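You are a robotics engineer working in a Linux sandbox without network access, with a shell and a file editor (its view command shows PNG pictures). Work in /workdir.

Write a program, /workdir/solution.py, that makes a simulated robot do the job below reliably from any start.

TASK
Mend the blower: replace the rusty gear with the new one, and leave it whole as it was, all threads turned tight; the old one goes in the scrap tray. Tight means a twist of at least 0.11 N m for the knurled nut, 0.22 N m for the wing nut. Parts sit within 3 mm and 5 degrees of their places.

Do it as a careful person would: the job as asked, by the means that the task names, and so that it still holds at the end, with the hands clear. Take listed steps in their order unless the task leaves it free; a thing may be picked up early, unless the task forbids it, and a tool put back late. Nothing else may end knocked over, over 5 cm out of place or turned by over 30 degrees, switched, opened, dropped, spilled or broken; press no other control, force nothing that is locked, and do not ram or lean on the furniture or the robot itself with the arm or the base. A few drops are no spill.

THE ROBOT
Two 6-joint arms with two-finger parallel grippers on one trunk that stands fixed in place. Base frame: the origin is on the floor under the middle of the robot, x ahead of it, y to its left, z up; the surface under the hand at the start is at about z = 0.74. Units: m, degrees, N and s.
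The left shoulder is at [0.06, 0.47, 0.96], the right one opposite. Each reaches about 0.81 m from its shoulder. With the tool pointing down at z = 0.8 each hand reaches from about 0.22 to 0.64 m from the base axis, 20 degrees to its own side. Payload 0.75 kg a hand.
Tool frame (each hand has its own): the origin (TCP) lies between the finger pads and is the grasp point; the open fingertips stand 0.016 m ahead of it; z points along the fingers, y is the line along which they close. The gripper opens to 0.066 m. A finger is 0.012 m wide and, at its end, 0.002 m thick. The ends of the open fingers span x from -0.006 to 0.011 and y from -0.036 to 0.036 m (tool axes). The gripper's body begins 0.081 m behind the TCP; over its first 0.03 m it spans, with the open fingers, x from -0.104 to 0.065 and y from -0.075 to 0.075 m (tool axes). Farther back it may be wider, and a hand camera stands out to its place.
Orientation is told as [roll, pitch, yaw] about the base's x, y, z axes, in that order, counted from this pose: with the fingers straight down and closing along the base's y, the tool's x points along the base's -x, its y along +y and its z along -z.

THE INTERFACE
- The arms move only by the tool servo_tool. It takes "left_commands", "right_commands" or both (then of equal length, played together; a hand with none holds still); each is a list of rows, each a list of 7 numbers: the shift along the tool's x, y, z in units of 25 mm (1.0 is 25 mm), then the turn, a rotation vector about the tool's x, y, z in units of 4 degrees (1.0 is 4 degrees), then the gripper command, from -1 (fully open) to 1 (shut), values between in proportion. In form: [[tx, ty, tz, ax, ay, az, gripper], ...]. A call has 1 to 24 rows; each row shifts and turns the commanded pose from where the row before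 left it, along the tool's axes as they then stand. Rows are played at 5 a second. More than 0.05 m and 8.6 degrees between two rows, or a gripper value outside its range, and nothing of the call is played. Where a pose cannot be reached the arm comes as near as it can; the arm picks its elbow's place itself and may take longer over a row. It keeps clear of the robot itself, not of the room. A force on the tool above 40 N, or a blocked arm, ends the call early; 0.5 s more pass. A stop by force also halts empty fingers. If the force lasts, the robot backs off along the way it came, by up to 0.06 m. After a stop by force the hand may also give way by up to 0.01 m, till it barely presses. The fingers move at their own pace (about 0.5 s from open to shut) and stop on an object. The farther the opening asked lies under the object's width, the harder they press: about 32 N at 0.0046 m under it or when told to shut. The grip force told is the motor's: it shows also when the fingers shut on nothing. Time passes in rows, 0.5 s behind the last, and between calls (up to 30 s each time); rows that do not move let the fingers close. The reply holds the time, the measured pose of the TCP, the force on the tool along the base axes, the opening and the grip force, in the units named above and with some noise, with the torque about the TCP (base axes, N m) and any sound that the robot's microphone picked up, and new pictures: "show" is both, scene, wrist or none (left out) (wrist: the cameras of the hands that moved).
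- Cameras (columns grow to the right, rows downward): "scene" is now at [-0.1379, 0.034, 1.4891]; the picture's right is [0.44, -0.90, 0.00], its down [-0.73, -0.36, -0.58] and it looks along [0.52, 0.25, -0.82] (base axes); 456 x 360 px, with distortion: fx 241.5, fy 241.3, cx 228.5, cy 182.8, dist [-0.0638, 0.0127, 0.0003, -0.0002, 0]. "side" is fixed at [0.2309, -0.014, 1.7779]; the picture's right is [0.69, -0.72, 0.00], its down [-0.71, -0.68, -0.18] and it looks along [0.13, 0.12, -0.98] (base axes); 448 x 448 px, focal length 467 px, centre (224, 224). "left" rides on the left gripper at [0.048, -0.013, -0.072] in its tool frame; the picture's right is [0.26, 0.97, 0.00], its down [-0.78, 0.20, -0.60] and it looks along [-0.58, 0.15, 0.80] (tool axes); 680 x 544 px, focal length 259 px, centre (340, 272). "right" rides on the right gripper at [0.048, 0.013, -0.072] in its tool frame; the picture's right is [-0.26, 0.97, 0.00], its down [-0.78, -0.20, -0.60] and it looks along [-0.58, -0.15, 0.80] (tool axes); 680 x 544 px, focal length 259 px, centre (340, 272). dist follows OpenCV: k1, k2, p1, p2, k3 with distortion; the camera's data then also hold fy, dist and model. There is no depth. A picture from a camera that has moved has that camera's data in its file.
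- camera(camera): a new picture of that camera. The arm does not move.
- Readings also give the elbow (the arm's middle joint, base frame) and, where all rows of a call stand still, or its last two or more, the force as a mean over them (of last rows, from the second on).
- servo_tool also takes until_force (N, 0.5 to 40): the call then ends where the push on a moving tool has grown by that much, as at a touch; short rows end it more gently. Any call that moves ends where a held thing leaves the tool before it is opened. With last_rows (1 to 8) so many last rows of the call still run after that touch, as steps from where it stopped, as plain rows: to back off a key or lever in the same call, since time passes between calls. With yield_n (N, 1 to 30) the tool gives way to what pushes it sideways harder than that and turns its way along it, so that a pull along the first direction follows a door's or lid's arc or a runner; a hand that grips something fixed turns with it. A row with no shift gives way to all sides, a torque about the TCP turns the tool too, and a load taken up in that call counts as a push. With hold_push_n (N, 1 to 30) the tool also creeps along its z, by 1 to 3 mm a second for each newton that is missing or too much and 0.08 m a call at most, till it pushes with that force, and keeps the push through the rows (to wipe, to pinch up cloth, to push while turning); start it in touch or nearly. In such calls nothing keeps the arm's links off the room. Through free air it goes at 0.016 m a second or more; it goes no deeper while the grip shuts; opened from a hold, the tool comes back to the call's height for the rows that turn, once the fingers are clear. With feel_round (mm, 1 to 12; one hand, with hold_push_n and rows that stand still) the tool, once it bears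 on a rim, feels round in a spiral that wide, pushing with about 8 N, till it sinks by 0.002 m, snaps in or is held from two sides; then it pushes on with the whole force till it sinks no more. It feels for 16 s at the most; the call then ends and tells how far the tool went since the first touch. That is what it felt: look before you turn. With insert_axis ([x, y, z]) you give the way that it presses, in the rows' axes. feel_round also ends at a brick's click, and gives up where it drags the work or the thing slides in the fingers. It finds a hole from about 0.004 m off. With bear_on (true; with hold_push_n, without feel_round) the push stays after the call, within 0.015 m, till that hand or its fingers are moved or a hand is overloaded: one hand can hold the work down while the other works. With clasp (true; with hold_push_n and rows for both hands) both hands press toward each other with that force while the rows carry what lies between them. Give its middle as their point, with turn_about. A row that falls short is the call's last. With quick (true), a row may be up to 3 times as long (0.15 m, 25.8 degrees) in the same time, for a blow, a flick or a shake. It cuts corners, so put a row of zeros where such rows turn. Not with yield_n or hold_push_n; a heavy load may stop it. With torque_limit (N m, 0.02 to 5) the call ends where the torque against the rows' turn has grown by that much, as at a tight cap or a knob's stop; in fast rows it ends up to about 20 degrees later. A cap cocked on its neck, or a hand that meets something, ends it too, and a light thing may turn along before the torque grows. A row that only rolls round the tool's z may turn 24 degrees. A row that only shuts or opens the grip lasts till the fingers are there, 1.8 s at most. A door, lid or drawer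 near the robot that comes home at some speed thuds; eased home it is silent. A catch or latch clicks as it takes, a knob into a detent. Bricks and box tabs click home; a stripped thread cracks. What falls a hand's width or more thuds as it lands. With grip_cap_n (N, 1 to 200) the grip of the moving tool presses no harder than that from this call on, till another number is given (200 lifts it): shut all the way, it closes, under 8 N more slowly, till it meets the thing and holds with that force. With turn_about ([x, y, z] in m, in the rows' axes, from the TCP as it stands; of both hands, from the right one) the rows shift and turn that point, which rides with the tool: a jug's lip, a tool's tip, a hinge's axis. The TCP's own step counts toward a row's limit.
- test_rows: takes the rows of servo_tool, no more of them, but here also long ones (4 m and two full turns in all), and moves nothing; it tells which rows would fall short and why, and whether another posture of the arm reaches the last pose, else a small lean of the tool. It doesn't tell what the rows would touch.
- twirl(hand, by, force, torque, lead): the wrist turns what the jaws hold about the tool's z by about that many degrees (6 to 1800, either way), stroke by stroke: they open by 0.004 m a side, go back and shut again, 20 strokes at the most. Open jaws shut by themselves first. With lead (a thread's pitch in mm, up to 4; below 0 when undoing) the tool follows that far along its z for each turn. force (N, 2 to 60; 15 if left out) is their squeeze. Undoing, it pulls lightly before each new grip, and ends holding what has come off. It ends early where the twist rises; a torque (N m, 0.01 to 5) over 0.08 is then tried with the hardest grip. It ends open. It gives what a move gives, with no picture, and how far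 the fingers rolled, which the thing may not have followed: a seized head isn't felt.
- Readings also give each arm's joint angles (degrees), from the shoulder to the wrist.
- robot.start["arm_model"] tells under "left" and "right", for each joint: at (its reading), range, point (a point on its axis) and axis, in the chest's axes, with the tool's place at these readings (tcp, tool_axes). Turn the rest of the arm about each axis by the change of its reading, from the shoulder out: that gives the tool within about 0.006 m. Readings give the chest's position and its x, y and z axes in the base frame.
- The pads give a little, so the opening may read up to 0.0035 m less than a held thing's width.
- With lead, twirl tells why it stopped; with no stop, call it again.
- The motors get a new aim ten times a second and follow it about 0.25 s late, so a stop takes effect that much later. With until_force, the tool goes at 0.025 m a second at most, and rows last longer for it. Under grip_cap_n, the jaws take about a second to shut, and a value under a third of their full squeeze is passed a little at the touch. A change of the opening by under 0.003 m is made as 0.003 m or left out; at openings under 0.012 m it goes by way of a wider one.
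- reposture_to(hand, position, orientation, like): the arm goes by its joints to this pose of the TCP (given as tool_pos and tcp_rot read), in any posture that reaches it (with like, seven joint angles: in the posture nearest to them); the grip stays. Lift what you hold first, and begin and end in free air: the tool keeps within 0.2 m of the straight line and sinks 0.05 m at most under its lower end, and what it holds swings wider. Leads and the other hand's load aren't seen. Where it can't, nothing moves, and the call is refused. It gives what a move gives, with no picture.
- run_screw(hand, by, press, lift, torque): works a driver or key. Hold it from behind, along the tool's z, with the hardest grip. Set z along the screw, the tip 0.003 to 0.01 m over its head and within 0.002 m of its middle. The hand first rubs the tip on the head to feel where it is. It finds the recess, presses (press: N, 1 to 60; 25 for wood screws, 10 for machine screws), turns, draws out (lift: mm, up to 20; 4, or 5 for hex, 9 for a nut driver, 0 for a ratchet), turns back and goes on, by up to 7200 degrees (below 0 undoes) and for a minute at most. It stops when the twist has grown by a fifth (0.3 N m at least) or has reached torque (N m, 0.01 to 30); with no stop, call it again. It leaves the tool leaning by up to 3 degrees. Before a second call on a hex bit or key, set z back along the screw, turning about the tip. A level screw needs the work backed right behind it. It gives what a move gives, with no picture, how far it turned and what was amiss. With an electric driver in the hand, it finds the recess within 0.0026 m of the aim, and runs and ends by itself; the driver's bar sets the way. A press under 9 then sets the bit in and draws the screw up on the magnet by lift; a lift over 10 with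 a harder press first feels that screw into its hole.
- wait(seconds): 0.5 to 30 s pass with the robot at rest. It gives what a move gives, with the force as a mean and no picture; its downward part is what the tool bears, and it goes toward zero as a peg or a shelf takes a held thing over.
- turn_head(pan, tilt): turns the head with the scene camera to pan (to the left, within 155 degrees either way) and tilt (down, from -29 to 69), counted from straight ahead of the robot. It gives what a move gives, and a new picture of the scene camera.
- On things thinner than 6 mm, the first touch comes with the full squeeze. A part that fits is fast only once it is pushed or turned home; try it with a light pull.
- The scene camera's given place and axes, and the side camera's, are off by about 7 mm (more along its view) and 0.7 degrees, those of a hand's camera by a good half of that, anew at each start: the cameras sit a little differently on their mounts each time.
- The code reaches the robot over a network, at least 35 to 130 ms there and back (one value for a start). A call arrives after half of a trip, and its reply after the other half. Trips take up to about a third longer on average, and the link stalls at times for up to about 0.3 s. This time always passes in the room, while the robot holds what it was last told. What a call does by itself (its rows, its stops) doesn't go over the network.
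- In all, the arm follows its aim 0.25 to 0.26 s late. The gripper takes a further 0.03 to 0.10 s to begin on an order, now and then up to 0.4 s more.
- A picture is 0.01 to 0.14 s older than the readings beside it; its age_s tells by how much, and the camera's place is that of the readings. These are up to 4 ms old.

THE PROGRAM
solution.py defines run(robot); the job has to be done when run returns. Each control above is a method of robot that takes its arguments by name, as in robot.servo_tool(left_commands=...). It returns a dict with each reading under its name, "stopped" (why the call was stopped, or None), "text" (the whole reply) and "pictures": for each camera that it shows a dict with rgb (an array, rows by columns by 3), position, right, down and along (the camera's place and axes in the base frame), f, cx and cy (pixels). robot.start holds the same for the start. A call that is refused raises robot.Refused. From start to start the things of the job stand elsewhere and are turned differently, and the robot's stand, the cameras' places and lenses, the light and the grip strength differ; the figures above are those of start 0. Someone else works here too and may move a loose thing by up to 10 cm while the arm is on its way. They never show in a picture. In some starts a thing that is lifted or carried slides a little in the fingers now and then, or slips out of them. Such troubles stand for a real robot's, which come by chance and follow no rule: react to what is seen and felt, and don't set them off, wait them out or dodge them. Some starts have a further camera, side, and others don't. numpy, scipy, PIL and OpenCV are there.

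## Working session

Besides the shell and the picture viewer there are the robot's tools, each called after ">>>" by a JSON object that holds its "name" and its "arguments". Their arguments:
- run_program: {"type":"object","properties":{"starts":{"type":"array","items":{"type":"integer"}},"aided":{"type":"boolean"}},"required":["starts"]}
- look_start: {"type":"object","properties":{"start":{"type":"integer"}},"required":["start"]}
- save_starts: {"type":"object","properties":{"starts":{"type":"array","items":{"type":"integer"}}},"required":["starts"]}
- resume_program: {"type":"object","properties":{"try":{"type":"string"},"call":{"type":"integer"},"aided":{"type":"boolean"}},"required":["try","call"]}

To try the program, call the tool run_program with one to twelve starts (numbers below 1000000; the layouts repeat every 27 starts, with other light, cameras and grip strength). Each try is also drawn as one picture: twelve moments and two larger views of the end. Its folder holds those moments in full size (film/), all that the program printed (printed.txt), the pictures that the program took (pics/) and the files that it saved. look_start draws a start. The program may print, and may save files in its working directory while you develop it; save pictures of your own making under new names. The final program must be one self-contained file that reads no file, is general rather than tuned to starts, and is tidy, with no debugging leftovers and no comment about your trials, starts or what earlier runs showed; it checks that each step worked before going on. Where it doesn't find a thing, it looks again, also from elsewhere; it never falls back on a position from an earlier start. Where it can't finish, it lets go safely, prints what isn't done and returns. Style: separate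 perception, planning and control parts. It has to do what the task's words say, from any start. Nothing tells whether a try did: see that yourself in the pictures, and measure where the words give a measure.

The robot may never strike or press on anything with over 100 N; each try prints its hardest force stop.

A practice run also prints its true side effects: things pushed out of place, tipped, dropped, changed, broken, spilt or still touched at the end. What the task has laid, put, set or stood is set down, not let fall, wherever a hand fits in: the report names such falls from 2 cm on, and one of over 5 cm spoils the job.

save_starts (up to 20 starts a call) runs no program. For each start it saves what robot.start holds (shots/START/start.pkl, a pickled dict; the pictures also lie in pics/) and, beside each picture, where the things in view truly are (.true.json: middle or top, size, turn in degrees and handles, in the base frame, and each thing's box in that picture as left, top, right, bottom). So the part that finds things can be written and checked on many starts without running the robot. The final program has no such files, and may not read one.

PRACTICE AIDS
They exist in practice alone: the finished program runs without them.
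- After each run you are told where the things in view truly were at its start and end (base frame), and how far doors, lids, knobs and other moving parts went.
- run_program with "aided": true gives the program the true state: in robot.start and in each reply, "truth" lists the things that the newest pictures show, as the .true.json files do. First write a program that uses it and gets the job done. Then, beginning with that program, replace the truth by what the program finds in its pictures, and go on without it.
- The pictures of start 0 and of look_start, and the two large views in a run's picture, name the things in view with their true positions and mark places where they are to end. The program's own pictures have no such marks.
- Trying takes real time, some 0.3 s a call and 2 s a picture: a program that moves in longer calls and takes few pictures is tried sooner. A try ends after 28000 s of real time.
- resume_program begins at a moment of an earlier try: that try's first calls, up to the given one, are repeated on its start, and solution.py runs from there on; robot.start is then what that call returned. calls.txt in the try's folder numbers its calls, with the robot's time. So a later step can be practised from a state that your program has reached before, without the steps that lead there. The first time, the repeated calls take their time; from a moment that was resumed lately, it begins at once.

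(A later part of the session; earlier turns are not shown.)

```bash
cd /workdir; cat src/20_percept.py src/30_kin.py
```

```text
# ======================================================================================
# Perception
# ======================================================================================

def tones_of(colours):
    """The two hue figures and the log brightness of colours."""
    logs = np.log(np.asarray(colours, np.float32) + 6.0)
    brightness = np.log(np.mean(colours, axis=-1) + 1.0)
    return np.stack([logs[..., 0] - logs[..., 1], logs[..., 2] - logs[..., 1], brightness], axis=-1)


def table_tones(rgb):
    """How the table top looks in this picture; all other colours are judged against it."""
    tones = tones_of(cv2.blur(rgb, (5, 5))[::5, ::5]).reshape(-1, 3)
    tones, middle = tones[tones[:, 2] > math.log(35)], np.r_[TABLE_HUE, math.log(100)]
    for radius in (0.14, 0.11, 0.08, 0.06, 0.05):
        near = np.linalg.norm(tones[:, :2] - middle[:2], axis=1) < radius
        if near.sum() > 60:
            middle = np.median(tones[near], axis=0)
    return middle


class Picture:
    """A picture with its lens; points are given in the camera's frame (right, down, along)."""

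    def __init__(self, data):
        self.rgb = np.asarray(data['rgb'])[..., :3].astype(np.float32)
        self.focal = np.array([data['f'], data.get('fy', data['f'])], float)
        self.centre = np.array([data['cx'], data['cy']], float) - 0.5
        self.radial = np.asarray(data.get('dist', np.zeros(5)), float)[:2]
        axes = Rotation.from_matrix(np.array([data['right'], data['down'], data['along']], float).T)
        self.told = pose(np.asarray(data['position'], float) * 1000, axes.as_matrix())
        self.table, self.maps, self.blanked = table_tones(self.rgb), {}, False

    def project(self, points):
        flat = points[..., :2] / np.maximum(points[..., 2:], 1e-3)
        if self.radial.any():
            square = np.minimum((flat ** 2).sum(axis=-1, keepdims=True), 2.5)
            flat = flat * (1 + self.radial[0] * square + self.radial[1] * square ** 2)
        return flat * self.focal + self.centre

    def rays(self, pixels):
        seen = flat = (np.asarray(pixels, float) - self.centre) / self.focal
        for _ in range(6 if self.radial.any() else 0):
            square = (flat ** 2).sum(axis=-1, keepdims=True)
            flat = seen / (1 + self.radial[0] * square + self.radial[1] * square ** 2)
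        return unit(np.concatenate([flat, np.ones_like(flat[..., :1])], axis=-1))

    def inside(self, pixels, margin=0):
        height, width = self.rgb.shape[:2]
        return ((pixels >= margin) & (pixels <= np.array([width, height]) - 1 - margin)).all(axis=-1)

    def sample(self, pixels, image=None):
        """Values of the image at a two-dimensional array of pixels."""
        pixels = pixels.astype(np.float32)
        return cv2.remap(self.rgb if image is None else image, pixels[..., 0], pixels[..., 1],
                         cv2.INTER_LINEAR, borderMode=cv2.BORDER_REPLICATE)

    def likeness(self, colours, material):
        """From 0 to 1: how well colours suit a material."""
        look, tones = LOOKS[material], tones_of(colours) - self.table
        stray = ((tones[..., :2] - look[..., :2]) ** 2).sum(axis=-1) / look[..., 2] ** 2
        excess = tones[..., 2] - np.clip(tones[..., 2], np.log(look[..., 3]), np.log(look[..., 4]))
        return np.exp(-0.5 * (stray + (excess / 0.2) ** 2))

    def blank(self, bodies):
        """Leaves out of later matches what these bodies cover."""
        height, width = self.rgb.shape[:2]
        grid = np.stack(np.meshgrid(np.arange(2, width, 5), np.arange(2, height, 5)), axis=-1)
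        covered = np.isfinite(cast(bodies, np.zeros(3), self.rays(grid.reshape(-1, 2)))[0])
        covered = cv2.dilate(covered.reshape(grid.shape[:2]).astype(np.uint8), np.ones((3, 3)))
        self.blanked, self.maps = cv2.resize(covered, (width, height), interpolation=cv2.INTER_NEAREST) > 0, {}

    def shows(self, material, points, beyond=0.15):
        """The likeness to a material at the places where points appear; beyond, where they do not."""
        if material not in self.maps:
            likeness = self.likeness(cv2.GaussianBlur(self.rgb, (0, 0), 0.8), material)
            self.maps[material] = np.where(self.blanked, beyond, likeness)
        pixels = self.project(points)
        inside = self.inside(pixels) & (points[..., 2] > 5)
        column, row = np.moveaxis((pixels * inside[..., None]).round().astype(int), -1, 0)
        return np.where(inside, self.maps[material][row, column], beyond)


EDGE_VARIANCE = 6.0
Edges = namedtuple('Edges', 'index points pixels normals weights sides')
Fit = namedtuple('Fit', 'pose information support length')


def visible_edges(picture, shape, frame, others):
    """The edges of a shape that should show clearly, with the materials to both sides of each."""
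    eye = np.zeros(3)
    points, steps = shape.edges(inverse(frame)[:3, 3])
    ahead = apply(frame, points)
    pixels = picture.project(ahead)
    along = picture.project(apply(frame, points + steps / 2)) - picture.project(apply(frame, points - steps / 2))
    length = np.linalg.norm(along, axis=1)
    index = np.flatnonzero((ahead[:, 2] > 10) & picture.inside(pixels, 4) & (length > 0.15))
    bodies = [(shape, frame)] + list(others)
    distance = cast(bodies, eye, unit(ahead[index]))[0]
    index = index[distance > np.linalg.norm(ahead[index], axis=1) - 0.6]
    normals = unit(along[index])[:, ::-1] * (1, -1)
    across = pixels[index, None] + normals[:, None] * np.array([-3.0, -1.0, 1.0, 3.0])[:, None]
    _, material, facing = cast(bodies, eye, picture.rays(across.reshape(-1, 2)))
    material, facing = material.reshape(-1, 4), facing.reshape(-1, 4, 3)
    change = np.where(material[:, 1:] != material[:, :-1], 1.0,
                      0.4 * ((facing[:, 1:] * facing[:, :-1]).sum(axis=2) < 0.8))
    weights = change[:, 1] * (1 - 0.7 * change[:, 0]) * (1 - 0.7 * change[:, 2]) * np.minimum(length[index], 4)
    weights[(material == MATERIAL['unknown']).any(axis=1)] = 0
    keep = weights > 0
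    index = index[keep]
    return Edges(index, points[index], pixels[index], normals[keep], weights[keep], material[keep, 1:3])


def find_edges(picture, edges, pixels, span):
    """Searches across each edge for the colour step that suits it; gives its offset and a confidence."""
    reach = int(2 * span) + 6
    offsets = np.arange(-reach, reach + 1) * 0.5
    line = pixels[:, None] + edges.normals[:, None] * offsets[:, None]
    aside = (edges.normals[:, ::-1] * (0.8, -0.8))[:, None]
    profile = (picture.sample(line - aside) + picture.sample(line) + picture.sample(line + aside)) / 3
    slope = cv2.filter2D(profile, -1, np.array([[-0.5, -1, -0.9, 0, 0.9, 1, 0.5]], np.float32) / 4.4)
    strength = np.linalg.norm(slope, axis=2)
    middle, before, after = strength[:, 5:-5], strength[:, 4:-6], strength[:, 6:-4]
    low, high = profile[:, 1:-9], profile[:, 9:-1]
    suits = (picture.likeness(low, edges.sides[:, :1]) + 0.1) * (picture.likeness(high, edges.sides[:, 1:]) + 0.1)
    contrast = middle / (4 + 0.06 * (low + high).mean(axis=2))
    score = ((middle >= before) & (middle > after)) * suits * contrast ** 2 / (0.3 + contrast ** 2)
    best = (score * np.sqrt(contrast) * np.exp(-0.7 * (offsets[5:-5] / span) ** 2)).argmax(axis=1)
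    pick = np.arange(len(best)), best
    bend = np.minimum(before[pick] + after[pick] - 2 * middle[pick], -1e-6)
    fine = np.clip(0.5 * (before[pick] - after[pick]) / bend, -0.5, 0.5)
    return offsets[5:-5][best] + 0.5 * fine, np.minimum(score[pick], 1.0)


def edge_slopes(picture, edges, frame):
    """How far each edge moves across itself in the picture for each component of a nudge."""
    ahead = apply(frame, edges.points)
    flat = edges.normals * picture.focal
    shift = np.c_[flat, -(flat * ahead[:, :2]).sum(axis=1) / ahead[:, 2]] / ahead[:, 2:]
    return np.c_[shift, np.radians(np.cross(ahead - frame[:3, 3], shift))]


def fit_shape(picture, shape, frame, prior, others=(), riders=(), spans=(6, 4, 2.5, 2), centre=None):
    """Moves a shape (its pose in the camera's frame) until its edges lie on those of the picture.

    prior is the 6 x 6 information on a nudge away from centre. others hide it, as do riders, which move with it.
    """
    centre = frame if centre is None else centre
    information, support, length, edges, seen_at = np.zeros((6, 6)), 0.0, 0.0, None, None
    for span in spans:
        if edges is None or np.abs(picture.project(apply(frame, edges.points)) - edges.pixels).max() > 1.5:
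            edges = visible_edges(picture, shape, frame, list(others) + [(s, frame @ f) for s, f in riders])
        if len(edges.index) < 8:
            return Fit(frame, np.zeros((6, 6)), 0.0, 0.0)
        seen_at = picture.project(apply(frame, edges.points))
        offsets, confidence = find_edges(picture, edges, seen_at, span)
        for scale in np.array([0.6, 0.4, 0.3, 0.22, 0.22]) * span:
            miss = offsets - ((picture.project(apply(frame, edges.points)) - seen_at) * edges.normals).sum(axis=1)
            weights = edges.weights * confidence / (1 + (miss / scale) ** 2) ** 2 / EDGE_VARIANCE
            slopes = edge_slopes(picture, edges, frame)
            information = slopes.T @ (slopes * weights[:, None])
            pull = slopes.T @ (weights * miss) - prior @ difference(frame, centre)
            frame = nudged(frame, np.linalg.solve(information + prior * (1 + scale ** 2), pull))
        length = float((edges.weights * (confidence > 0.15) * (np.abs(miss) < 0.9)).sum())
        support = length / edges.weights.sum()
    return Fit(frame, information, support, length)


def spread(shift, angle, axes=np.eye(3)):
    """The information of independent errors along and about the given axes."""
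    sigma = np.r_[np.broadcast_to(shift, 3), np.broadcast_to(angle, 3)]
    both = np.kron(np.eye(2), axes[:3, :3])
    return both @ np.diag(sigma ** -2.0) @ both.T


def stencil(picture, bodies, others, cells=40):
    """Points on the bodies and just round them, each with a material and a weight for or against it."""
    corners = np.vstack([apply(frame, shape.corners) for shape, frame in bodies])
    pixels = picture.project(corners[corners[:, 2] > 5]) if (corners[:, 2] > 5).any() else np.zeros((1, 2))
    low, high = np.clip(pixels.min(axis=0), -400, 1000), np.clip(pixels.max(axis=0), -400, 1000)
    step = max(math.sqrt(np.prod(high - low)) / cells, 0.7)
    grid = np.stack(np.meshgrid(*[np.arange(a - 3 * step, b + 3 * step, step) for a, b in zip(low, high)]), axis=-1)
    rays = picture.rays(grid.reshape(-1, 2))
    distance, material, _ = cast(bodies, np.zeros(3), rays)
    own = np.isfinite(distance)
    if not own.any():
        return np.zeros((0, 3)), np.zeros(0, int), np.zeros(0)
    gap, nearest = distance_transform_edt(~own.reshape(grid.shape[:2]), return_indices=True)
    nearest = np.ravel_multi_index(nearest, grid.shape[:2]).ravel()
    distance, material = distance[nearest], material[nearest]
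    cover, covering, _ = cast(others, np.zeros(3), rays)
    keep = (gap.ravel() < 3.1) & (cover > distance) & (LOOKS[material, 2] < 1) & (own | (covering != material))
    weights = np.zeros(len(rays))
    for kind in np.unique(material[keep & own]):
        group = keep & own & (material == kind)
        weights[group] = group.sum() ** -0.5
    weights /= max(weights.sum(), 1e-9)
    weights[keep & ~own] = -0.8 / max((keep & ~own).sum(), 1)
    return rays[keep] * distance[keep, None], material[keep], weights[keep]


def best_match(picture, bodies, others, frames, shifts, cells=40):
    """Tries the bodies (placed in each frame) at all shifts; gives the best score, up to 1, and its frame."""
    def scores(points, material, weights, offsets):
        return sum(picture.shows(kind, points[material == kind] + offsets[:, None]) @ weights[material == kind]
                   for kind in np.unique(material))

    best = (-1.0, frames[0])
    for frame in frames:
        sample = stencil(picture, [(shape, frame @ place) for shape, place in bodies], others, cells)
        if len(sample[0]) < 20:
            continue
        tried = shifts
        if len(shifts) > 300:
            some = np.arange(0, len(sample[0]), 7)
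            tried = shifts[np.argsort(-scores(*(column[some] for column in sample), shifts))[:150]]
        values = scores(*sample, tried)
        if values.max() > best[0]:
            best = (float(values.max()), pose(frame[:3, 3] + tried[values.argmax()], frame[:3, :3]))
    return best


def lattice(reach, step):
    """Points at regular steps within the given reach along each axis."""
    axes = [np.arange(-(extent // step), extent // step + 1) * step for extent in reach]
    return np.stack(np.meshgrid(*axes), axis=-1).reshape(-1, len(reach))


class Chain:
    """An arm's six joints as the robot's model tells them."""

    JOINTS = [0, 1, 3, 4, 5, 6]

    def __init__(self, start, side):
        model, chest = start['arm_model'][side], np.asarray(start['chest position'], float)
        self.zero = np.array(model['at'], float)[self.JOINTS]
        self.limits = np.array(model['range'], float)[self.JOINTS]
        self.points = (np.array(model['point'], float)[self.JOINTS] + chest) * 1000
        self.axes = unit(np.array(model['axis'], float)[self.JOINTS])
        self.crosses = np.array([np.cross(np.eye(3), axis) for axis in self.axes])
        self.tool = pose((np.asarray(model['tcp']) + chest) * 1000,
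                         Rotation.from_matrix(np.array(model['tool_axes']).T).as_matrix())
        self.shoulder, self.roll_sign = self.points[1], np.sign(self.axes[5] @ self.tool[:3, 2])
        self.wrist = apply(inverse(self.tool), self.points[4])
        self.span = norm(self.points[2] - self.shoulder) + norm(self.points[4] - self.points[2])

    def motion(self, joints):
        """The tool's pose, and the nudge that a degree of each joint gives it."""
        frame, axes, points = np.eye(4), [], []
        for axis, point, cross, angle in zip(self.axes, self.points, self.crosses, np.radians(joints - self.zero)):
            axes.append(frame[:3, :3] @ axis)
            points.append(apply(frame, point))
            rotation = np.eye(3) + math.sin(angle) * cross + (1 - math.cos(angle)) * cross @ cross
            frame = frame @ pose(point - rotation @ point, rotation)
        frame = frame @ self.tool
        return frame, np.vstack([np.radians(np.cross(axes, frame[:3, 3] - points)).T, np.transpose(axes)])

    def forward(self, joints):
        return self.motion(joints)[0]

    def solve(self, target, seed):
        joints = np.array(seed, float)
        for _ in range(40):
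            frame, slopes = self.motion(joints)
            step = np.linalg.solve(slopes.T @ slopes + 1e-4 * np.eye(6), slopes.T @ difference(target, frame))
            joints += step * min(1.0, 15 / max(np.abs(step).max(), 1e-9))
            if np.abs(step).max() < 1e-3:
                break
        return joints

    def bearing(self, points):
        offset = np.asarray(points)[..., :2] - self.shoulder[:2]
        return np.degrees(np.arctan2(offset[..., 1], offset[..., 0]))

    def distance(self, points):
        return np.linalg.norm(np.asarray(points)[..., :2] - self.shoulder[:2], axis=-1)

    def swivel(self, tool):
        """About how far the wrist is rolled at this pose, counter-clockwise from above."""
        return wrap(heading_of(tool) - self.bearing(tool[:3, 3]))

    def reachable(self, tool):
        """The pose, leaned about the tool's origin as little as keeps the elbow a little bent."""
        axis = unit(np.cross(tool[:3, 3] - self.shoulder, UP))
        for angle in np.arange(0, 50, 0.2):
            leaning = nudged(tool, np.r_[0, 0, 0, axis * angle])
            if norm(apply(leaning, self.wrist) - self.shoulder) <= self.span - 16:
                break
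        return leaning


class Calibration:
    """Learns from sightings of the housing where an arm's tool and camera truly are (a Kalman filter)."""

    OFFSET, SAG, LOCAL, MOUNT, HOUSING = slice(0, 6), slice(6, 8), slice(8, 14), slice(14, 20), slice(20, 26)
    LOCAL_SPREAD = np.array([0.1, 0.12, 0.15, 0.25, 0.25, 0.25])

    def __init__(self, chain, mount, housing):
        self.chain, self.told_mount, self.first_housing = chain, mount, housing
        self.state, self.last_joints = np.zeros(26), None
        self.covariance = np.diag(np.r_[1.5, 1.5, 1.5, 4, 3, 3, 0.7, 0.7, self.LOCAL_SPREAD,
                                        4, 4, 4, 0.4, 0.4, 0.4, 30, 30, 1, 0.02, 0.02, 8] ** 2)

    @property
    def mount(self):
        return nudged(self.told_mount, self.state[self.MOUNT])

    @property
    def housing(self):
        return nudged(self.first_housing, self.state[self.HOUSING])

    def offsets(self, joints, state=None):
        state = self.state if state is None else state
        upper, fore = math.sin(math.radians(joints[1] + 11)), math.cos(math.radians(joints[1] + joints[2] - 90))
        offsets = state[self.OFFSET] + state[self.LOCAL]
        offsets[1:3] += state[self.SAG] * (0.6 * upper + 0.5 * fore - 0.7, fore - 1.0)
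        return offsets

    def tool(self, joints, state=None):
        return self.chain.forward(joints + self.offsets(joints, state))

    def joints_for(self, tool, seed):
        true_joints = self.chain.solve(tool, seed + self.offsets(seed))
        return true_joints - self.offsets(true_joints - self.offsets(seed))

    def housing_in_camera(self, joints, state):
        camera = self.tool(joints, state) @ nudged(self.told_mount, state[self.MOUNT])
        return inverse(camera) @ nudged(self.first_housing, state[self.HOUSING])

    def slopes(self, predict, state):
        here = predict(state)
        return here, np.array([difference(predict(state + step), here) for step in np.eye(26) * 0.01]).T * 100

    def moved_to(self, joints):
        """Forgets the errors that belong to the posture just left."""
        if self.last_joints is not None:
            kept = np.ones(26)
            kept[self.LOCAL] = math.exp(-norm((joints - self.last_joints) / (25, 25, 40, 30, 30, 120)) - 0.03)
            self.state *= kept
            self.covariance *= np.outer(kept, kept)
            self.covariance[self.LOCAL, self.LOCAL] += np.diag(self.LOCAL_SPREAD ** 2 * (1 - kept[self.LOCAL] ** 2))
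        self.last_joints = joints

    def doubted(self, doubt):
        """The covariance if the housing may have slid by so many millimetres."""
        return self.covariance + np.diag(np.r_[np.zeros(20), doubt, doubt, 0, 0, 0, doubt / 2] ** 2)

    def expect_housing(self, joints, doubt):
        """Where the housing should appear from these joint readings, and the covariance of that."""
        expected, slopes = self.slopes(lambda state: self.housing_in_camera(joints, state), self.state)
        return expected, slopes @ self.doubted(doubt) @ slopes.T

    def update(self, predict, fit):
        state, prior = self.state, np.linalg.inv(self.covariance)
        for _ in range(3):
            expected, slopes = self.slopes(predict, state)
            information = prior + slopes.T @ fit.information @ slopes
            pull = slopes.T @ fit.information @ difference(fit.pose, expected) - prior @ (state - self.state)
            state = state + np.linalg.solve(information, pull)
        self.state, self.covariance = state, np.linalg.inv(information)

    def saw_housing(self, joints, fit, doubt):
        self.covariance = self.doubted(doubt)
        self.update(lambda state: self.housing_in_camera(joints, state), fit)

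    def saw_fingers(self, fit):
        self.update(lambda state: inverse(nudged(self.told_mount, state[self.MOUNT])), fit)
```

```bash
cd /workdir; cat src/35_world.py src/40_plan.py
```

```text
# Where the tool's origin goes in a part's frame, the opening that holds it, and the opening to come with.
Grip = namedtuple('Grip', 'x z width gap')


class Part:
    """A thing of the job. Its place is in the tool's frame while held, in the housing's while mounted,
    and else in the base frame; None until it has been seen. Its gates are the heights at which it meets a
    pin on its way down to its seat, and it looks the same after a turn by its period (0: by any angle)."""

    def __init__(self, name, shape, grip=None, seat=None, gates=(), period=0, teeth=0):
        self.name, self.shape, self.grip, self.seat, self.gates = name, shape, grip, seat, gates
        self.period, self.teeth = period, teeth
        self.place, self.mounted, self.holder = seat, seat is not None, None
        self.radius = np.linalg.norm(shape.corners[:, :2], axis=1).max()

    def frame(self, calibration):
        """Its pose in the base frame."""
        if self.holder:
            return self.holder.tool @ self.place
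        return calibration.housing @ self.place if self.mounted else self.place


def job_parts():
    gear_grip, gear_seat = Grip(0, 36.5, 15, 30), upright(GEAR_X, 0, 52)
    parts = {
        'knurl': Part('knurled nut', knurled_nut_shape(), Grip(0, 19, 28.7, 42), upright(POST_X, 0, 131), [POST_TOP]),
        'crank': Part('crank', crank_shape(), Grip(34, 17.3, 15.4, 32), upright(POST_X, 0, HUB_TOP, -90),
                      [POST_TOP, SQUARE_TOP], 360),
        'bridge': Part('gear bridge', bridge_shape(), Grip(0, 17.3, 37.4, 54), upright(BRIDGE_X, 0, 86),
                       [POST_TOP, SQUARE_TOP, HUB_TOP, STUD_TOP, PIN_TOP], 360),
        'wheel': Part('crank wheel', wheel_shape(), Grip(0, 62, 23.4, 40), upright(POST_X, 0, 62), [POST_TOP], 90, 40),
        'rusty': Part('rusty gear', gear_shape('rust'), gear_grip, gear_seat, [PIN_TOP], teeth=36),
        'new': Part('new gear', gear_shape('brass'), gear_grip, gear_seat, [PIN_TOP], teeth=36),
        'tray': Part('scrap tray', tray_shape(), period=180),
    }
    for key, x in zip(('inner wing', 'outer wing'), STUD_XS):
        parts[key] = Part(f'{key} nut', wing_nut_shape(), Grip(0, 19.5, 16.7, 30), upright(x, 0, 94), [STUD_TOP], 180)
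    parts['new'].place, parts['new'].mounted = None, False
    return parts


class View:
    """A hand camera's picture, with the poses (in the camera's frame) at which things should appear."""

    def __init__(self, arm, picture, parts):
        self.arm, self.picture, self.parts = arm, picture, parts
        self.joints, self.opening, self.calibration = arm.joints, arm.opening, arm.calibration

    @property
    def tool(self):
        return inverse(self.calibration.mount)

    @property
    def base(self):
        return self.tool @ inverse(self.calibration.tool(self.joints))

    @property
    def housing(self):
        return self.base @ self.calibration.housing

    def carrier(self, part):
        return self.tool if part.holder else self.housing if part.mounted else self.base

    def carried(self):
        fingers = [(FINGER_SCREENS[side], self.tool @ pose((0, side * self.opening / 2, 0))) for side in (-1, 1)]
        return fingers + [(part.shape, self.tool @ part.place) for part in self.parts if part.holder is self.arm]

    def around(self, but=None):
        """Everything that is known, but for one part."""
        resting = [(part.shape, self.carrier(part) @ part.place) for part in self.parts
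                   if not part.holder and part.place is not None]
        return [(shape, frame) for shape, frame in [(HOUSING, self.housing)] + resting + self.carried()
                if but is None or shape is not but.shape]

    def sight_fingers(self):
        """Learns how the camera sits on the gripper."""
        told = inverse(self.calibration.told_mount)
        _, guess = best_match(self.picture, [(finger_outline(self.opening, 0.35), np.eye(4))], [], [told],
                              lattice((12, 12, 14), 1), 70)
        fit = fit_shape(self.picture, finger_outline(self.opening), guess, spread(4, 0.3),
                        [(BACKDROP, np.eye(4))], centre=told)
        if fit.support > 0.85:
            self.calibration.saw_fingers(fit)
        return fit.support > 0.85

    def fit_housing(self, doubt):
        expected, covariance = self.calibration.expect_housing(self.joints, doubt)
        riders = [(part.shape, part.place) for part in self.parts if part.mounted]
        guess, error = expected, math.sqrt(np.trace(covariance[:3, :3]))
        if error > 8:
            swing, reach = (48, (130, 130, 0)) if doubt > 30 else (16, (60, 60, 24))
            _, guess = best_match(self.picture, [(HOUSING, np.eye(4))] + riders, self.carried(),
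                                  [expected @ upright(0, 0, 0, yaw) for yaw in range(-swing, swing + 1, 4)],
                                  lattice(reach, 3) @ expected[:3, :3].T)
        spans = (8, 6, 4, 3, 2.5, 2) if error > 2 else (4, 2.5, 2)
        return fit_shape(self.picture, HOUSING, guess, np.linalg.inv(4 * covariance), self.carried(), riders,
                         spans, expected)

    def sight_housing(self):
        """Learns from the housing's edges where it and the camera are, allowing that it may have been moved."""
        self.calibration.moved_to(self.joints)
        best, best_doubt = None, None
        for doubt in (0.1, 3, 15, 50):
            fit = self.fit_housing(doubt)
            if best is None or fit.support > best.support + 0.06:
                best, best_doubt = fit, doubt
            if best.support > 0.76:
                break
        if best.support > 0.62:
            self.calibration.saw_housing(self.joints, best, best_doubt)
        return best.support > 0.62

    def fit_part(self, part, guess, prior):
        others = self.around(part)
        phases = np.arange(-1, 2) * 120 / part.teeth if part.teeth else [0]
        return max((fit_shape(self.picture, part.shape, guess @ upright(0, 0, 0, phase), prior, others, spans=(5, 3, 2, 2))
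                    for phase in phases), key=lambda fit: fit.length)

    def match(self, part, frames, shifts):
        return best_match(self.picture, [(part.shape, np.eye(4))], self.around(part), frames, shifts)

    def sight(self, part, shift, angle, reach=(0, 0, 0), turns=((0, 0, 0),)):
        """Finds a part near its place. It is tried within reach and at the turns, all in its own axes, and
        then fitted, with shift and angle as the errors to expect."""
        guess = self.carrier(part) @ part.place
        if any(reach) or len(turns) > 1:
            pivot = pose((part.grip.x, 0, part.grip.z - 10)) if part.grip else np.eye(4)
            frames = [guess @ pivot @ pose(rotation=turn(vector)) @ inverse(pivot) for vector in turns]
            guess = self.match(part, frames, lattice(reach, max(1.0, max(reach) / 16)) @ guess[:3, :3].T)[1]
        fit = self.fit_part(part, guess, spread(shift, angle, guess))
        found = fit.support > 0.45 and fit.length > 25 and self.match(part, [fit.pose], np.zeros((1, 3)))[0] > 0.25
        if found:
            part.place = inverse(self.carrier(part)) @ fit.pose
        return found

    def sight_held(self, part):
        """Learns how a part sits in the fingers, also after it has slid or swung."""
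        swings = [part.place[1, :3] * angle for angle in range(-40, 41, 5)]
        return self.sight(part, 1.5, 2.5) or self.sight(part, 1.5, 2.5, (8, 8, 8), swings)

    def sight_loose(self, part, reach=14):
        turns = [(0, 0, angle) for angle in (range(-12, 13, 3) if part.period > 90 else [0])]
        found = self.sight(part, (2, 2, 2.5), (0.6, 0.6, 4), (reach, reach, 4), turns)
        if found:
            part.place = upright(*part.place[:3, 3], yaw_of(part.place))
        return found

    def search(self, part, centre, reach):
        """Looks all over the table round a place; the part takes the best match's place if that is good."""
        self.picture.blank(self.around(part))
        base, step = self.base, np.clip(part.radius / 11, 2, 5)
        yaws = np.arange(0, part.period, 12) if part.period > 90 else [0]
        score, frame = best_match(self.picture, [(part.shape, np.eye(4))], [],
                                  [base @ upright(*centre[:2], TABLE_TOP, yaw) for yaw in yaws],
                                  lattice((reach, reach, 0), step) @ base[:3, :3].T)
        self.picture.blank([])
        if score > 0.4:
            part.place = inverse(base) @ frame
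        return score > 0.4


def find_housing(picture, parts):
    """A rough pose of the assembled blower, from the head camera."""
    camera = inverse(picture.told)
    bodies = [(HOUSING, np.eye(4))] + [(part.shape, part.place) for part in parts if part.mounted]
    score, frame = best_match(picture, bodies, [], [camera @ upright(420, 0, TABLE_TOP, yaw) for yaw in range(0, 360, 12)],
                              lattice((250, 500, 0), 8) @ camera[:3, :3].T)
    return picture.told @ frame if score > 0.3 else None


class TableMap:
    """Where the table has been seen to be bare, and where the standing leaflet covers it."""

    STEP, CORNER = 10.0, np.array([150.0, -800.0])

    def __init__(self):
        self.bare, self.leaflet = np.zeros((2, 70, 161), bool)
        self.points = at_height(np.argwhere(~self.bare) * self.STEP + self.CORNER, TABLE_TOP)

    def update(self, view):
        ahead = apply(view.base, self.points)
        pixels = view.picture.project(ahead)
        seen = (ahead[:, 2] > 20) & view.picture.inside(pixels, 3) & (pixels[:, 1] < 0.75 * len(view.picture.rgb))
        seen[seen] = np.isinf(cast(view.around(), np.zeros(3), unit(ahead[seen]))[0])
        seen = cv2.erode(seen.reshape(self.bare.shape).astype(np.uint8), np.ones((3, 3))) > 0
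        for cells, material, least in ((self.bare, 'table', 0.25), (self.leaflet, 'paper', 0.6)):
            likeness = view.picture.shows(MATERIAL[material], ahead).reshape(cells.shape).astype(np.float32)
            cells[seen] = cv2.medianBlur(likeness, 3)[seen] > least

    def leaflet_points(self):
        return np.vstack([self.points[self.leaflet.ravel()] + UP * height for height in (80, 160)])

    def cells(self, points):
        index = ((points[..., :2] - self.CORNER) / self.STEP).round().astype(int)
        return tuple(np.moveaxis(np.clip(index, 0, np.array(self.bare.shape) - 1), -1, 0))

    def room(self, obstacles):
        """For each cell, the distance to the nearest obstacle point or unknown ground."""
        free = np.pad(self.bare[1:-1, 1:-1], 1)
        free[self.cells(obstacles)] = False
        return distance_transform_edt(free) * self.STEP


# ======================================================================================
# Planning
# ======================================================================================

SWIVEL_LIMIT = 170.0


def obstacle_points(calibration, parts, table, but=None):
    bodies = [(HOUSING, calibration.housing)] + [(part.shape, part.frame(calibration)) for part in parts
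                                                 if part is not but and part.place is not None and not part.holder]
    return np.vstack([apply(frame, np.vstack([shape.points[::3], shape.corners[::3]])) for shape, frame in bodies]
                     + [table.leaflet_points()])


def clearance(tool, gap, obstacles):
    """The least distance between the gripper and the obstacle points, but for those on the tool's axis."""
    half = gap / 2
    boxes = np.array([[(-8, half, 0), (12, half + 9, 16)], [(-14, half, -17), (15, half + 16, 0)],
                      [(-21, half + 2, -35), (20, half + 24, -17)], [(-30, half + 5, -81), (24, half + 28, -35)],
                      [(24, 0, -110), (75, 40, -58)], [(-104, 0, -250), (65, 75, -81)]])
    points = apply(inverse(tool), obstacles)
    points = points[(points[:, 2] < 10) & (np.abs(np.linalg.norm(points[:, :2], axis=1) - 100) < 86)]
    points[:, 1] = np.abs(points[:, 1])
    outside = np.maximum(np.maximum(boxes[:, 0] - points[:, None], points[:, None] - boxes[:, 1]), 0)
    return float(np.linalg.norm(outside, axis=2).min(initial=100))


def merit(arm, tool, gap, obstacles):
    """How well a pose suits an arm: room round the gripper, little rolling, and level jaws where it must lean."""
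    swivel, leaning = arm.chain.swivel(tool), arm.chain.reachable(tool)
    slant = math.degrees(math.asin(abs(leaning[2, 1])))
    return min(clearance(leaning, gap, obstacles), 20) - 0.015 * abs(swivel - arm.swivel) - slant \
        - 100 * (abs(swivel) > SWIVEL_LIMIT - 6)


def grip_pose(part, frame, heading):
    """The tool's pose for gripping a part that lies at this pose; flat sides set the heading up to a half turn."""
    if part.period >= 180:
        heading += wrap(yaw_of(frame) - heading, 180)
    return tool_at(apply(frame, (part.grip.x, 0, part.grip.z)), heading)


def choose_grip(arm, part, obstacles):
    """The heading to grip a part with, such that it can also be put on its seat."""
    frame, seat = part.frame(arm.calibration), arm.calibration.housing @ part.seat

    def worth(angle):
        value = merit(arm, grip_pose(part, frame, yaw_of(frame) + angle), part.grip.gap, obstacles)
        if part.period == 360:
            at_seat = arm.chain.swivel(grip_pose(part, seat, yaw_of(seat) + angle))
            value -= 100 * (abs(at_seat) > SWIVEL_LIMIT - 6) + 20 * bool(angle and part.grip.x)
        return value

    return yaw_of(frame) + max(range(0, 360, 180 if part.period >= 180 else 15), key=worth)


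def choose_yaw(arm, part, frame, obstacles):
    """Of the poses that equal this one for the held part, the one that suits the arm best."""
    frames = [frame @ upright(0, 0, 0, yaw) for yaw in range(0, 360, part.period or 15)]
    return max(frames, key=lambda option: merit(arm, option @ inverse(part.place), part.grip.gap, obstacles))


def footprint(part):
    """A row of points along a part and the radius round them that covers it."""
    corners = part.shape.corners
    radius = np.abs(corners[:, 1]).max()
    low, high = corners[:, 0].min() + radius, corners[:, 0].max() - radius
    return np.linspace(low, high, 2 + int(max(high - low, 0) / 15)), radius


def spare_room(table, room, part, positions, yaws):
    """The gap that would be left round the part at each of these places on the table."""
    spine, radius = footprint(part)
    along = np.stack([np.cos(np.radians(yaws)), np.sin(np.radians(yaws))], axis=-1)
    return room[table.cells(positions[:, None, :2] + spine[:, None] * along[:, None])].min(axis=1) - radius


def choose_parking(arm, taker, part, table, obstacles):
    """A pose on the bare table for the held part, from where the taker (an arm) can pick it up again."""
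    room = table.room(obstacles)
    spots = table.points[room.ravel() > 20]
    seat = apply(arm.calibration.housing, part.seat[:3, 3])
    cost = np.linalg.norm(spots[:, :2] - seat[:2], axis=1) / 100
    for chain in (arm.chain, taker.chain):
        distance = chain.distance(spots)
        cost += np.maximum(np.abs(distance - 390) - 70, 0) / 80 + np.maximum(distance - 580, 0) / 8
    options = []
    for swivel in range(-120, 121, 30):
        yaws = arm.chain.bearing(spots) + swivel + yaw_of(part.frame(arm.calibration)) - heading_of(arm.tool)
        spare = spare_room(table, room, part, spots, yaws)
        slant = np.maximum(arm.chain.distance(spots) - 580, 0) * abs(math.sin(math.radians(swivel)))
        total = cost + np.maximum(45 - spare, 0) / 5 + abs(swivel - arm.swivel) / 200 + slant / 10
        options += zip(total[spare > 12], spots[spare > 12], yaws[spare > 12])
    for _, spot, yaw in sorted(options, key=lambda option: option[0])[:1500]:
        frame = upright(*spot, yaw)
        if clearance(arm.chain.reachable(frame @ inverse(part.place)), part.grip.gap, obstacles) > 15:
            return frame
    return None


def lookouts(chain):
    """Poses from which a hand camera sees the arm's side of the table."""
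    side = np.sign(chain.shoulder[1])
    return [tool_at((x, side * y, 1050), side * heading)
            for x, y, heading in ((300, 420, 0), (300, 200, -10), (400, 400, -80), (400, 300, 80), (450, 560, -60))]


def vantage(chain, point, height, swivel=0.0):
    """A pose at that height from which the hand camera sees a point, as near over it as the arm easily gets."""
    bearing, distance = chain.bearing(point), np.clip(chain.distance(point) - 20, 240, 560 - 0.3 * height)
    position = chain.shoulder[:2] + distance * np.array([math.cos(math.radians(bearing)), math.sin(math.radians(bearing))])
    return tool_at((*position, TABLE_TOP + height), bearing + swivel)


def shows_well(tool, point):
    """Whether a point lies in the hand camera's picture and not behind a finger."""
    x, y, z = apply(inverse(tool), point)
    return -0.45 * z < x < 0.45 * z and (abs(y) < 0.2 * z or x > 0.05 * z)
```

```bash
cd /workdir; cat src/50_control.py
```

```text
# ======================================================================================
# Control
# ======================================================================================

class Trouble(Exception):
    """A step did not work."""


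class Arm:
    """One arm. Poses given to it are true poses of the tool; it makes up for offsets and joint friction."""

    def __init__(self, robot, side):
        self.robot, self.side, self.chain = robot, side, Chain(robot.start, side)
        self.calibration, self.gap = None, FULL_OPENING
        self.senses, self.home = np.zeros(6), tool_at(self.chain.shoulder * (0, 1, 0) + (330, 0, 1070), 0)
        self.read(robot.start)
        self.aim = self.joints

    def read(self, reply):
        def reading(name):
            return np.asarray(reply[f'{self.side}_{name}'], float)

        rotation = Rotation.from_euler('xyz', reading('tcp_rot'), degrees=True).as_matrix() @ TOOL_DOWN
        self.told = pose(reading('tool_pos') * 1000, rotation)
        self.joints = self.chain.solve(self.told, reading('joint angles')[Chain.JOINTS])
        self.force, self.torque = reading('wrist_force'), reading('wrist_torque')
        self.opening, self.squeeze = 1000 * float(reading('opening')), float(reading('finger_force'))
        self.reply = reply
        frame, slopes = self.chain.motion(self.joints)
        wrist = apply(frame, self.chain.wrist)
        self.moments = (np.degrees(slopes[:3]).T + np.cross(slopes[3:].T, wrist - frame[:3, 3]))[:3] @ self.force / 1000
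        self.reach = norm((wrist - self.chain.shoulder)[:2]) / 1000

    @property
    def push(self):
        """The downward push of the tool in newtons, beyond the friction of a sinking shoulder."""
        return -(self.moments[1] + 0.6) / self.reach - 1.5

    def feel_aim(self):
        """Draws the remembered aim toward the one that the motors' torques tell of."""
        felt = np.array([0, 0.12 - 2.32 * self.reach, 0.08 - 1.02 * self.reach]) - (0.24, 0.53, 0.27) * self.moments
        drift = 0.15 * np.clip(felt - (self.aim - self.joints)[:3], -1.5, 1.5)
        self.aim = self.aim + np.r_[drift, 0, -drift[1] - drift[2], drift[0]]

    @property
    def tool(self):
        return self.calibration.tool(self.joints)

    @property
    def swivel(self):
        return -self.chain.roll_sign * self.joints[5]

    def joints_for(self, tool):
        seed = self.joints.copy()
        seed[5] += self.chain.roll_sign * yaw_of(inverse(self.tool) @ tool)
        joints = self.calibration.joints_for(tool, seed)
        joints[5] = wrap(joints[5])
        return joints

    def leads(self, joints, senses):
        """How far the aim of each joint has to lead it for it to turn in these senses (-1 to 1)."""
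        reach = norm((apply(self.chain.forward(joints), self.chain.wrist) - self.chain.shoulder)[:2]) / 1000
        forward = np.array([0.14, 0.35 - 1.3 * reach, 0.1, 0.1, 0.3, 0.15])
        backward = np.array([-0.15, -0.45 - 4.0 * reach, -0.75, -0.1, -0.2, -0.2])
        return (forward + backward) / 2 + senses * (forward - backward) / 2

    def go_home(self):
        """Goes to the arm's resting pose by a call that also makes the commanded pose known."""
        self.read(self.robot.reposture_to(hand=self.side, position=list(self.home[:3, 3] / 1000), orientation=[0, 0, 0]))
        self.aim = self.chain.solve(self.home, self.joints)

    def play(self, aims, **options):
        """Plays one row for each aim (six joint angles). False if the robot stopped short."""
        for first in range(0, len(aims), 24):
            rows, last = [], self.chain.forward(self.aim)
            for aim in aims[first:first + 24]:
                following = self.chain.forward(aim)
                step, last = inverse(last) @ following, following
                rows.append([*(step[:3, 3] / 25), *(turn_vector(step) / 4), 1 - 2 * self.gap / FULL_OPENING])
            self.read(self.robot.servo_tool(**{f'{self.side}_commands': np.array(rows).tolist()}, **options))
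            if self.reply['stopped'] or 'out of reach' in self.reply['text']:
                self.aim = self.joints
                return False
            self.aim = aims[first:first + 24][-1]
        self.feel_aim()
        return True

    def ramp(self, first, aim, shift=30.0, angle=7.5):
        """Aims that lead from the first to this one, with the tool on a straight line."""
        start, end = self.chain.forward(first), self.chain.forward(aim)
        change = aim - first
        swing = math.hypot(abs(change[5] - change[0]), norm(turn_vector(start.T[:3, :3] @ end[:3, :3])[:2]))
        count = max(1, math.ceil(max(norm(end[:3, 3] - start[:3, 3]) / shift, swing / angle)))
        aims = []
        for share in np.arange(1, count) / count:
            guess = first + share * change
            position = start[:3, 3] + share * (end[:3, 3] - start[:3, 3])
            aims.append(self.chain.solve(pose(position, self.chain.forward(guess)[:3, :3]), guess))
        return aims + [aim]

    def step(self, target):
        """One short move toward the target. Sideways errors are taken up by the stiff joints alone."""
        frame, slopes = self.chain.motion(self.joints)
        error = difference(self.chain.forward(self.joints_for(target)), frame)
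        outward = unit(np.r_[(frame[:3, 3] - self.chain.shoulder)[:2], 0])
        error[:3] -= 0.3 * (error[:3] @ outward) * outward
        wanted = np.zeros(6)
        wanted[2] = np.linalg.solve(slopes, error * (0, 0, 1, 0, 0, 0))[2] * np.clip((self.joints[2] - 40) / 15, 0, 1)
        wanted[[0, 1, 4]] = np.linalg.solve(slopes[:3, [0, 1, 4]], error[:3] - slopes[:3, 2] * wanted[2])
        wanted[5] = (error[5] - slopes[5] @ wanted) / slopes[5, 5]
        lead = self.aim - self.joints
        turning = np.abs(wanted) > (0.03, 0.12, 0.25, np.inf, np.inf, 0.3)
        senses = np.where(turning, np.sign(wanted), self.senses)
        edge = self.leads(self.joints, senses * (0.6, 0.75, 0.7, 0, 0, 1))
        jumps = turning & ((senses != self.senses) | (np.arange(6) == 0)) & (senses * (edge - lead) > 0)
        if jumps[1]:
            lead[4] = self.leads(self.joints, -0.7 * senses[1])[4]
        lead[jumps], self.senses = edge[jumps], senses
        wanted[5] *= turning[5]
        start = self.joints + lead
        return self.play((self.ramp(self.aim, start) if jumps[1] else []) + self.ramp(start, start + wanted, 8, 6))

    def miss(self, target):
        return difference(target, self.tool)

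    def travel(self, target, shift=30.0):
        """Moves on a straight line, by so many millimetres a row; it ends within a few of the target."""
        goal = self.joints_for(self.chain.reachable(target))
        self.senses = np.where(np.abs(goal - self.joints) > 0.4, np.sign(goal - self.joints), 0)
        start = self.joints + self.leads(self.joints, self.senses)
        if not self.play(self.ramp(self.aim, start) + self.ramp(start, goal + self.leads(goal, self.senses), shift)):
            raise Trouble(f'the {self.side} arm was stopped on its way')

    def rise(self, height, shift=10.0):
        self.travel(raised(self.tool, height), shift)

    def settle(self, target, tolerance, slack=1.0):
        """Steps until the tool is within tolerance of the target sideways, and within slack in height."""
        for _ in range(8):
            miss = self.miss(target)
            if norm(miss[:2]) < tolerance and abs(miss[2]) < slack and abs(miss[5]) < 1.5 * tolerance:
                return True
            self.step(target if abs(miss[2]) > slack / 2 else raised(target, -miss[2]))
        return False

    def lower(self, target, force=5.0, stride=2.5):
        """Sinks to the target in ever shorter steps. False if something bears the tool before."""
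        for _ in range(50):
            height = -self.miss(target)[2]
            if height < 0.7:
                return True
            if not self.step(raised(target, max(0.0, min(0.55 * height, height - stride)))):
                return False
            if self.push > force and height + self.miss(target)[2] < 0.5:
                return False
        return False

    def ease(self, push=None):
        """Takes the strain off the joints, or leaves only a downward push of so many newtons."""
        self.senses = np.zeros(6)
        lead = self.leads(self.joints, self.senses)
        if push is not None:
            lead[1:3] = self.leads(self.joints, np.array([0, 1, 0, 0, 0, 0]))[1:3] + push * self.reach * np.array([0.53, 0.13])
        self.play(self.ramp(self.aim, self.joints + lead))

    def spin(self, swivel, rate=24.0, **options):
        """Rolls the wrist alone, by so many degrees a row. False if it was stopped."""
        change = np.r_[np.zeros(5), -self.chain.roll_sign * swivel - self.aim[5]]
        count = max(1, math.ceil(abs(change[5]) / rate + 1e-6))
        return self.play([self.aim + change * row / count for row in range(1, count + 1)], **options)

    def grip(self, gap):
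        self.gap = float(np.clip(gap, 0, FULL_OPENING))
        self.play([self.aim] * 2)
```

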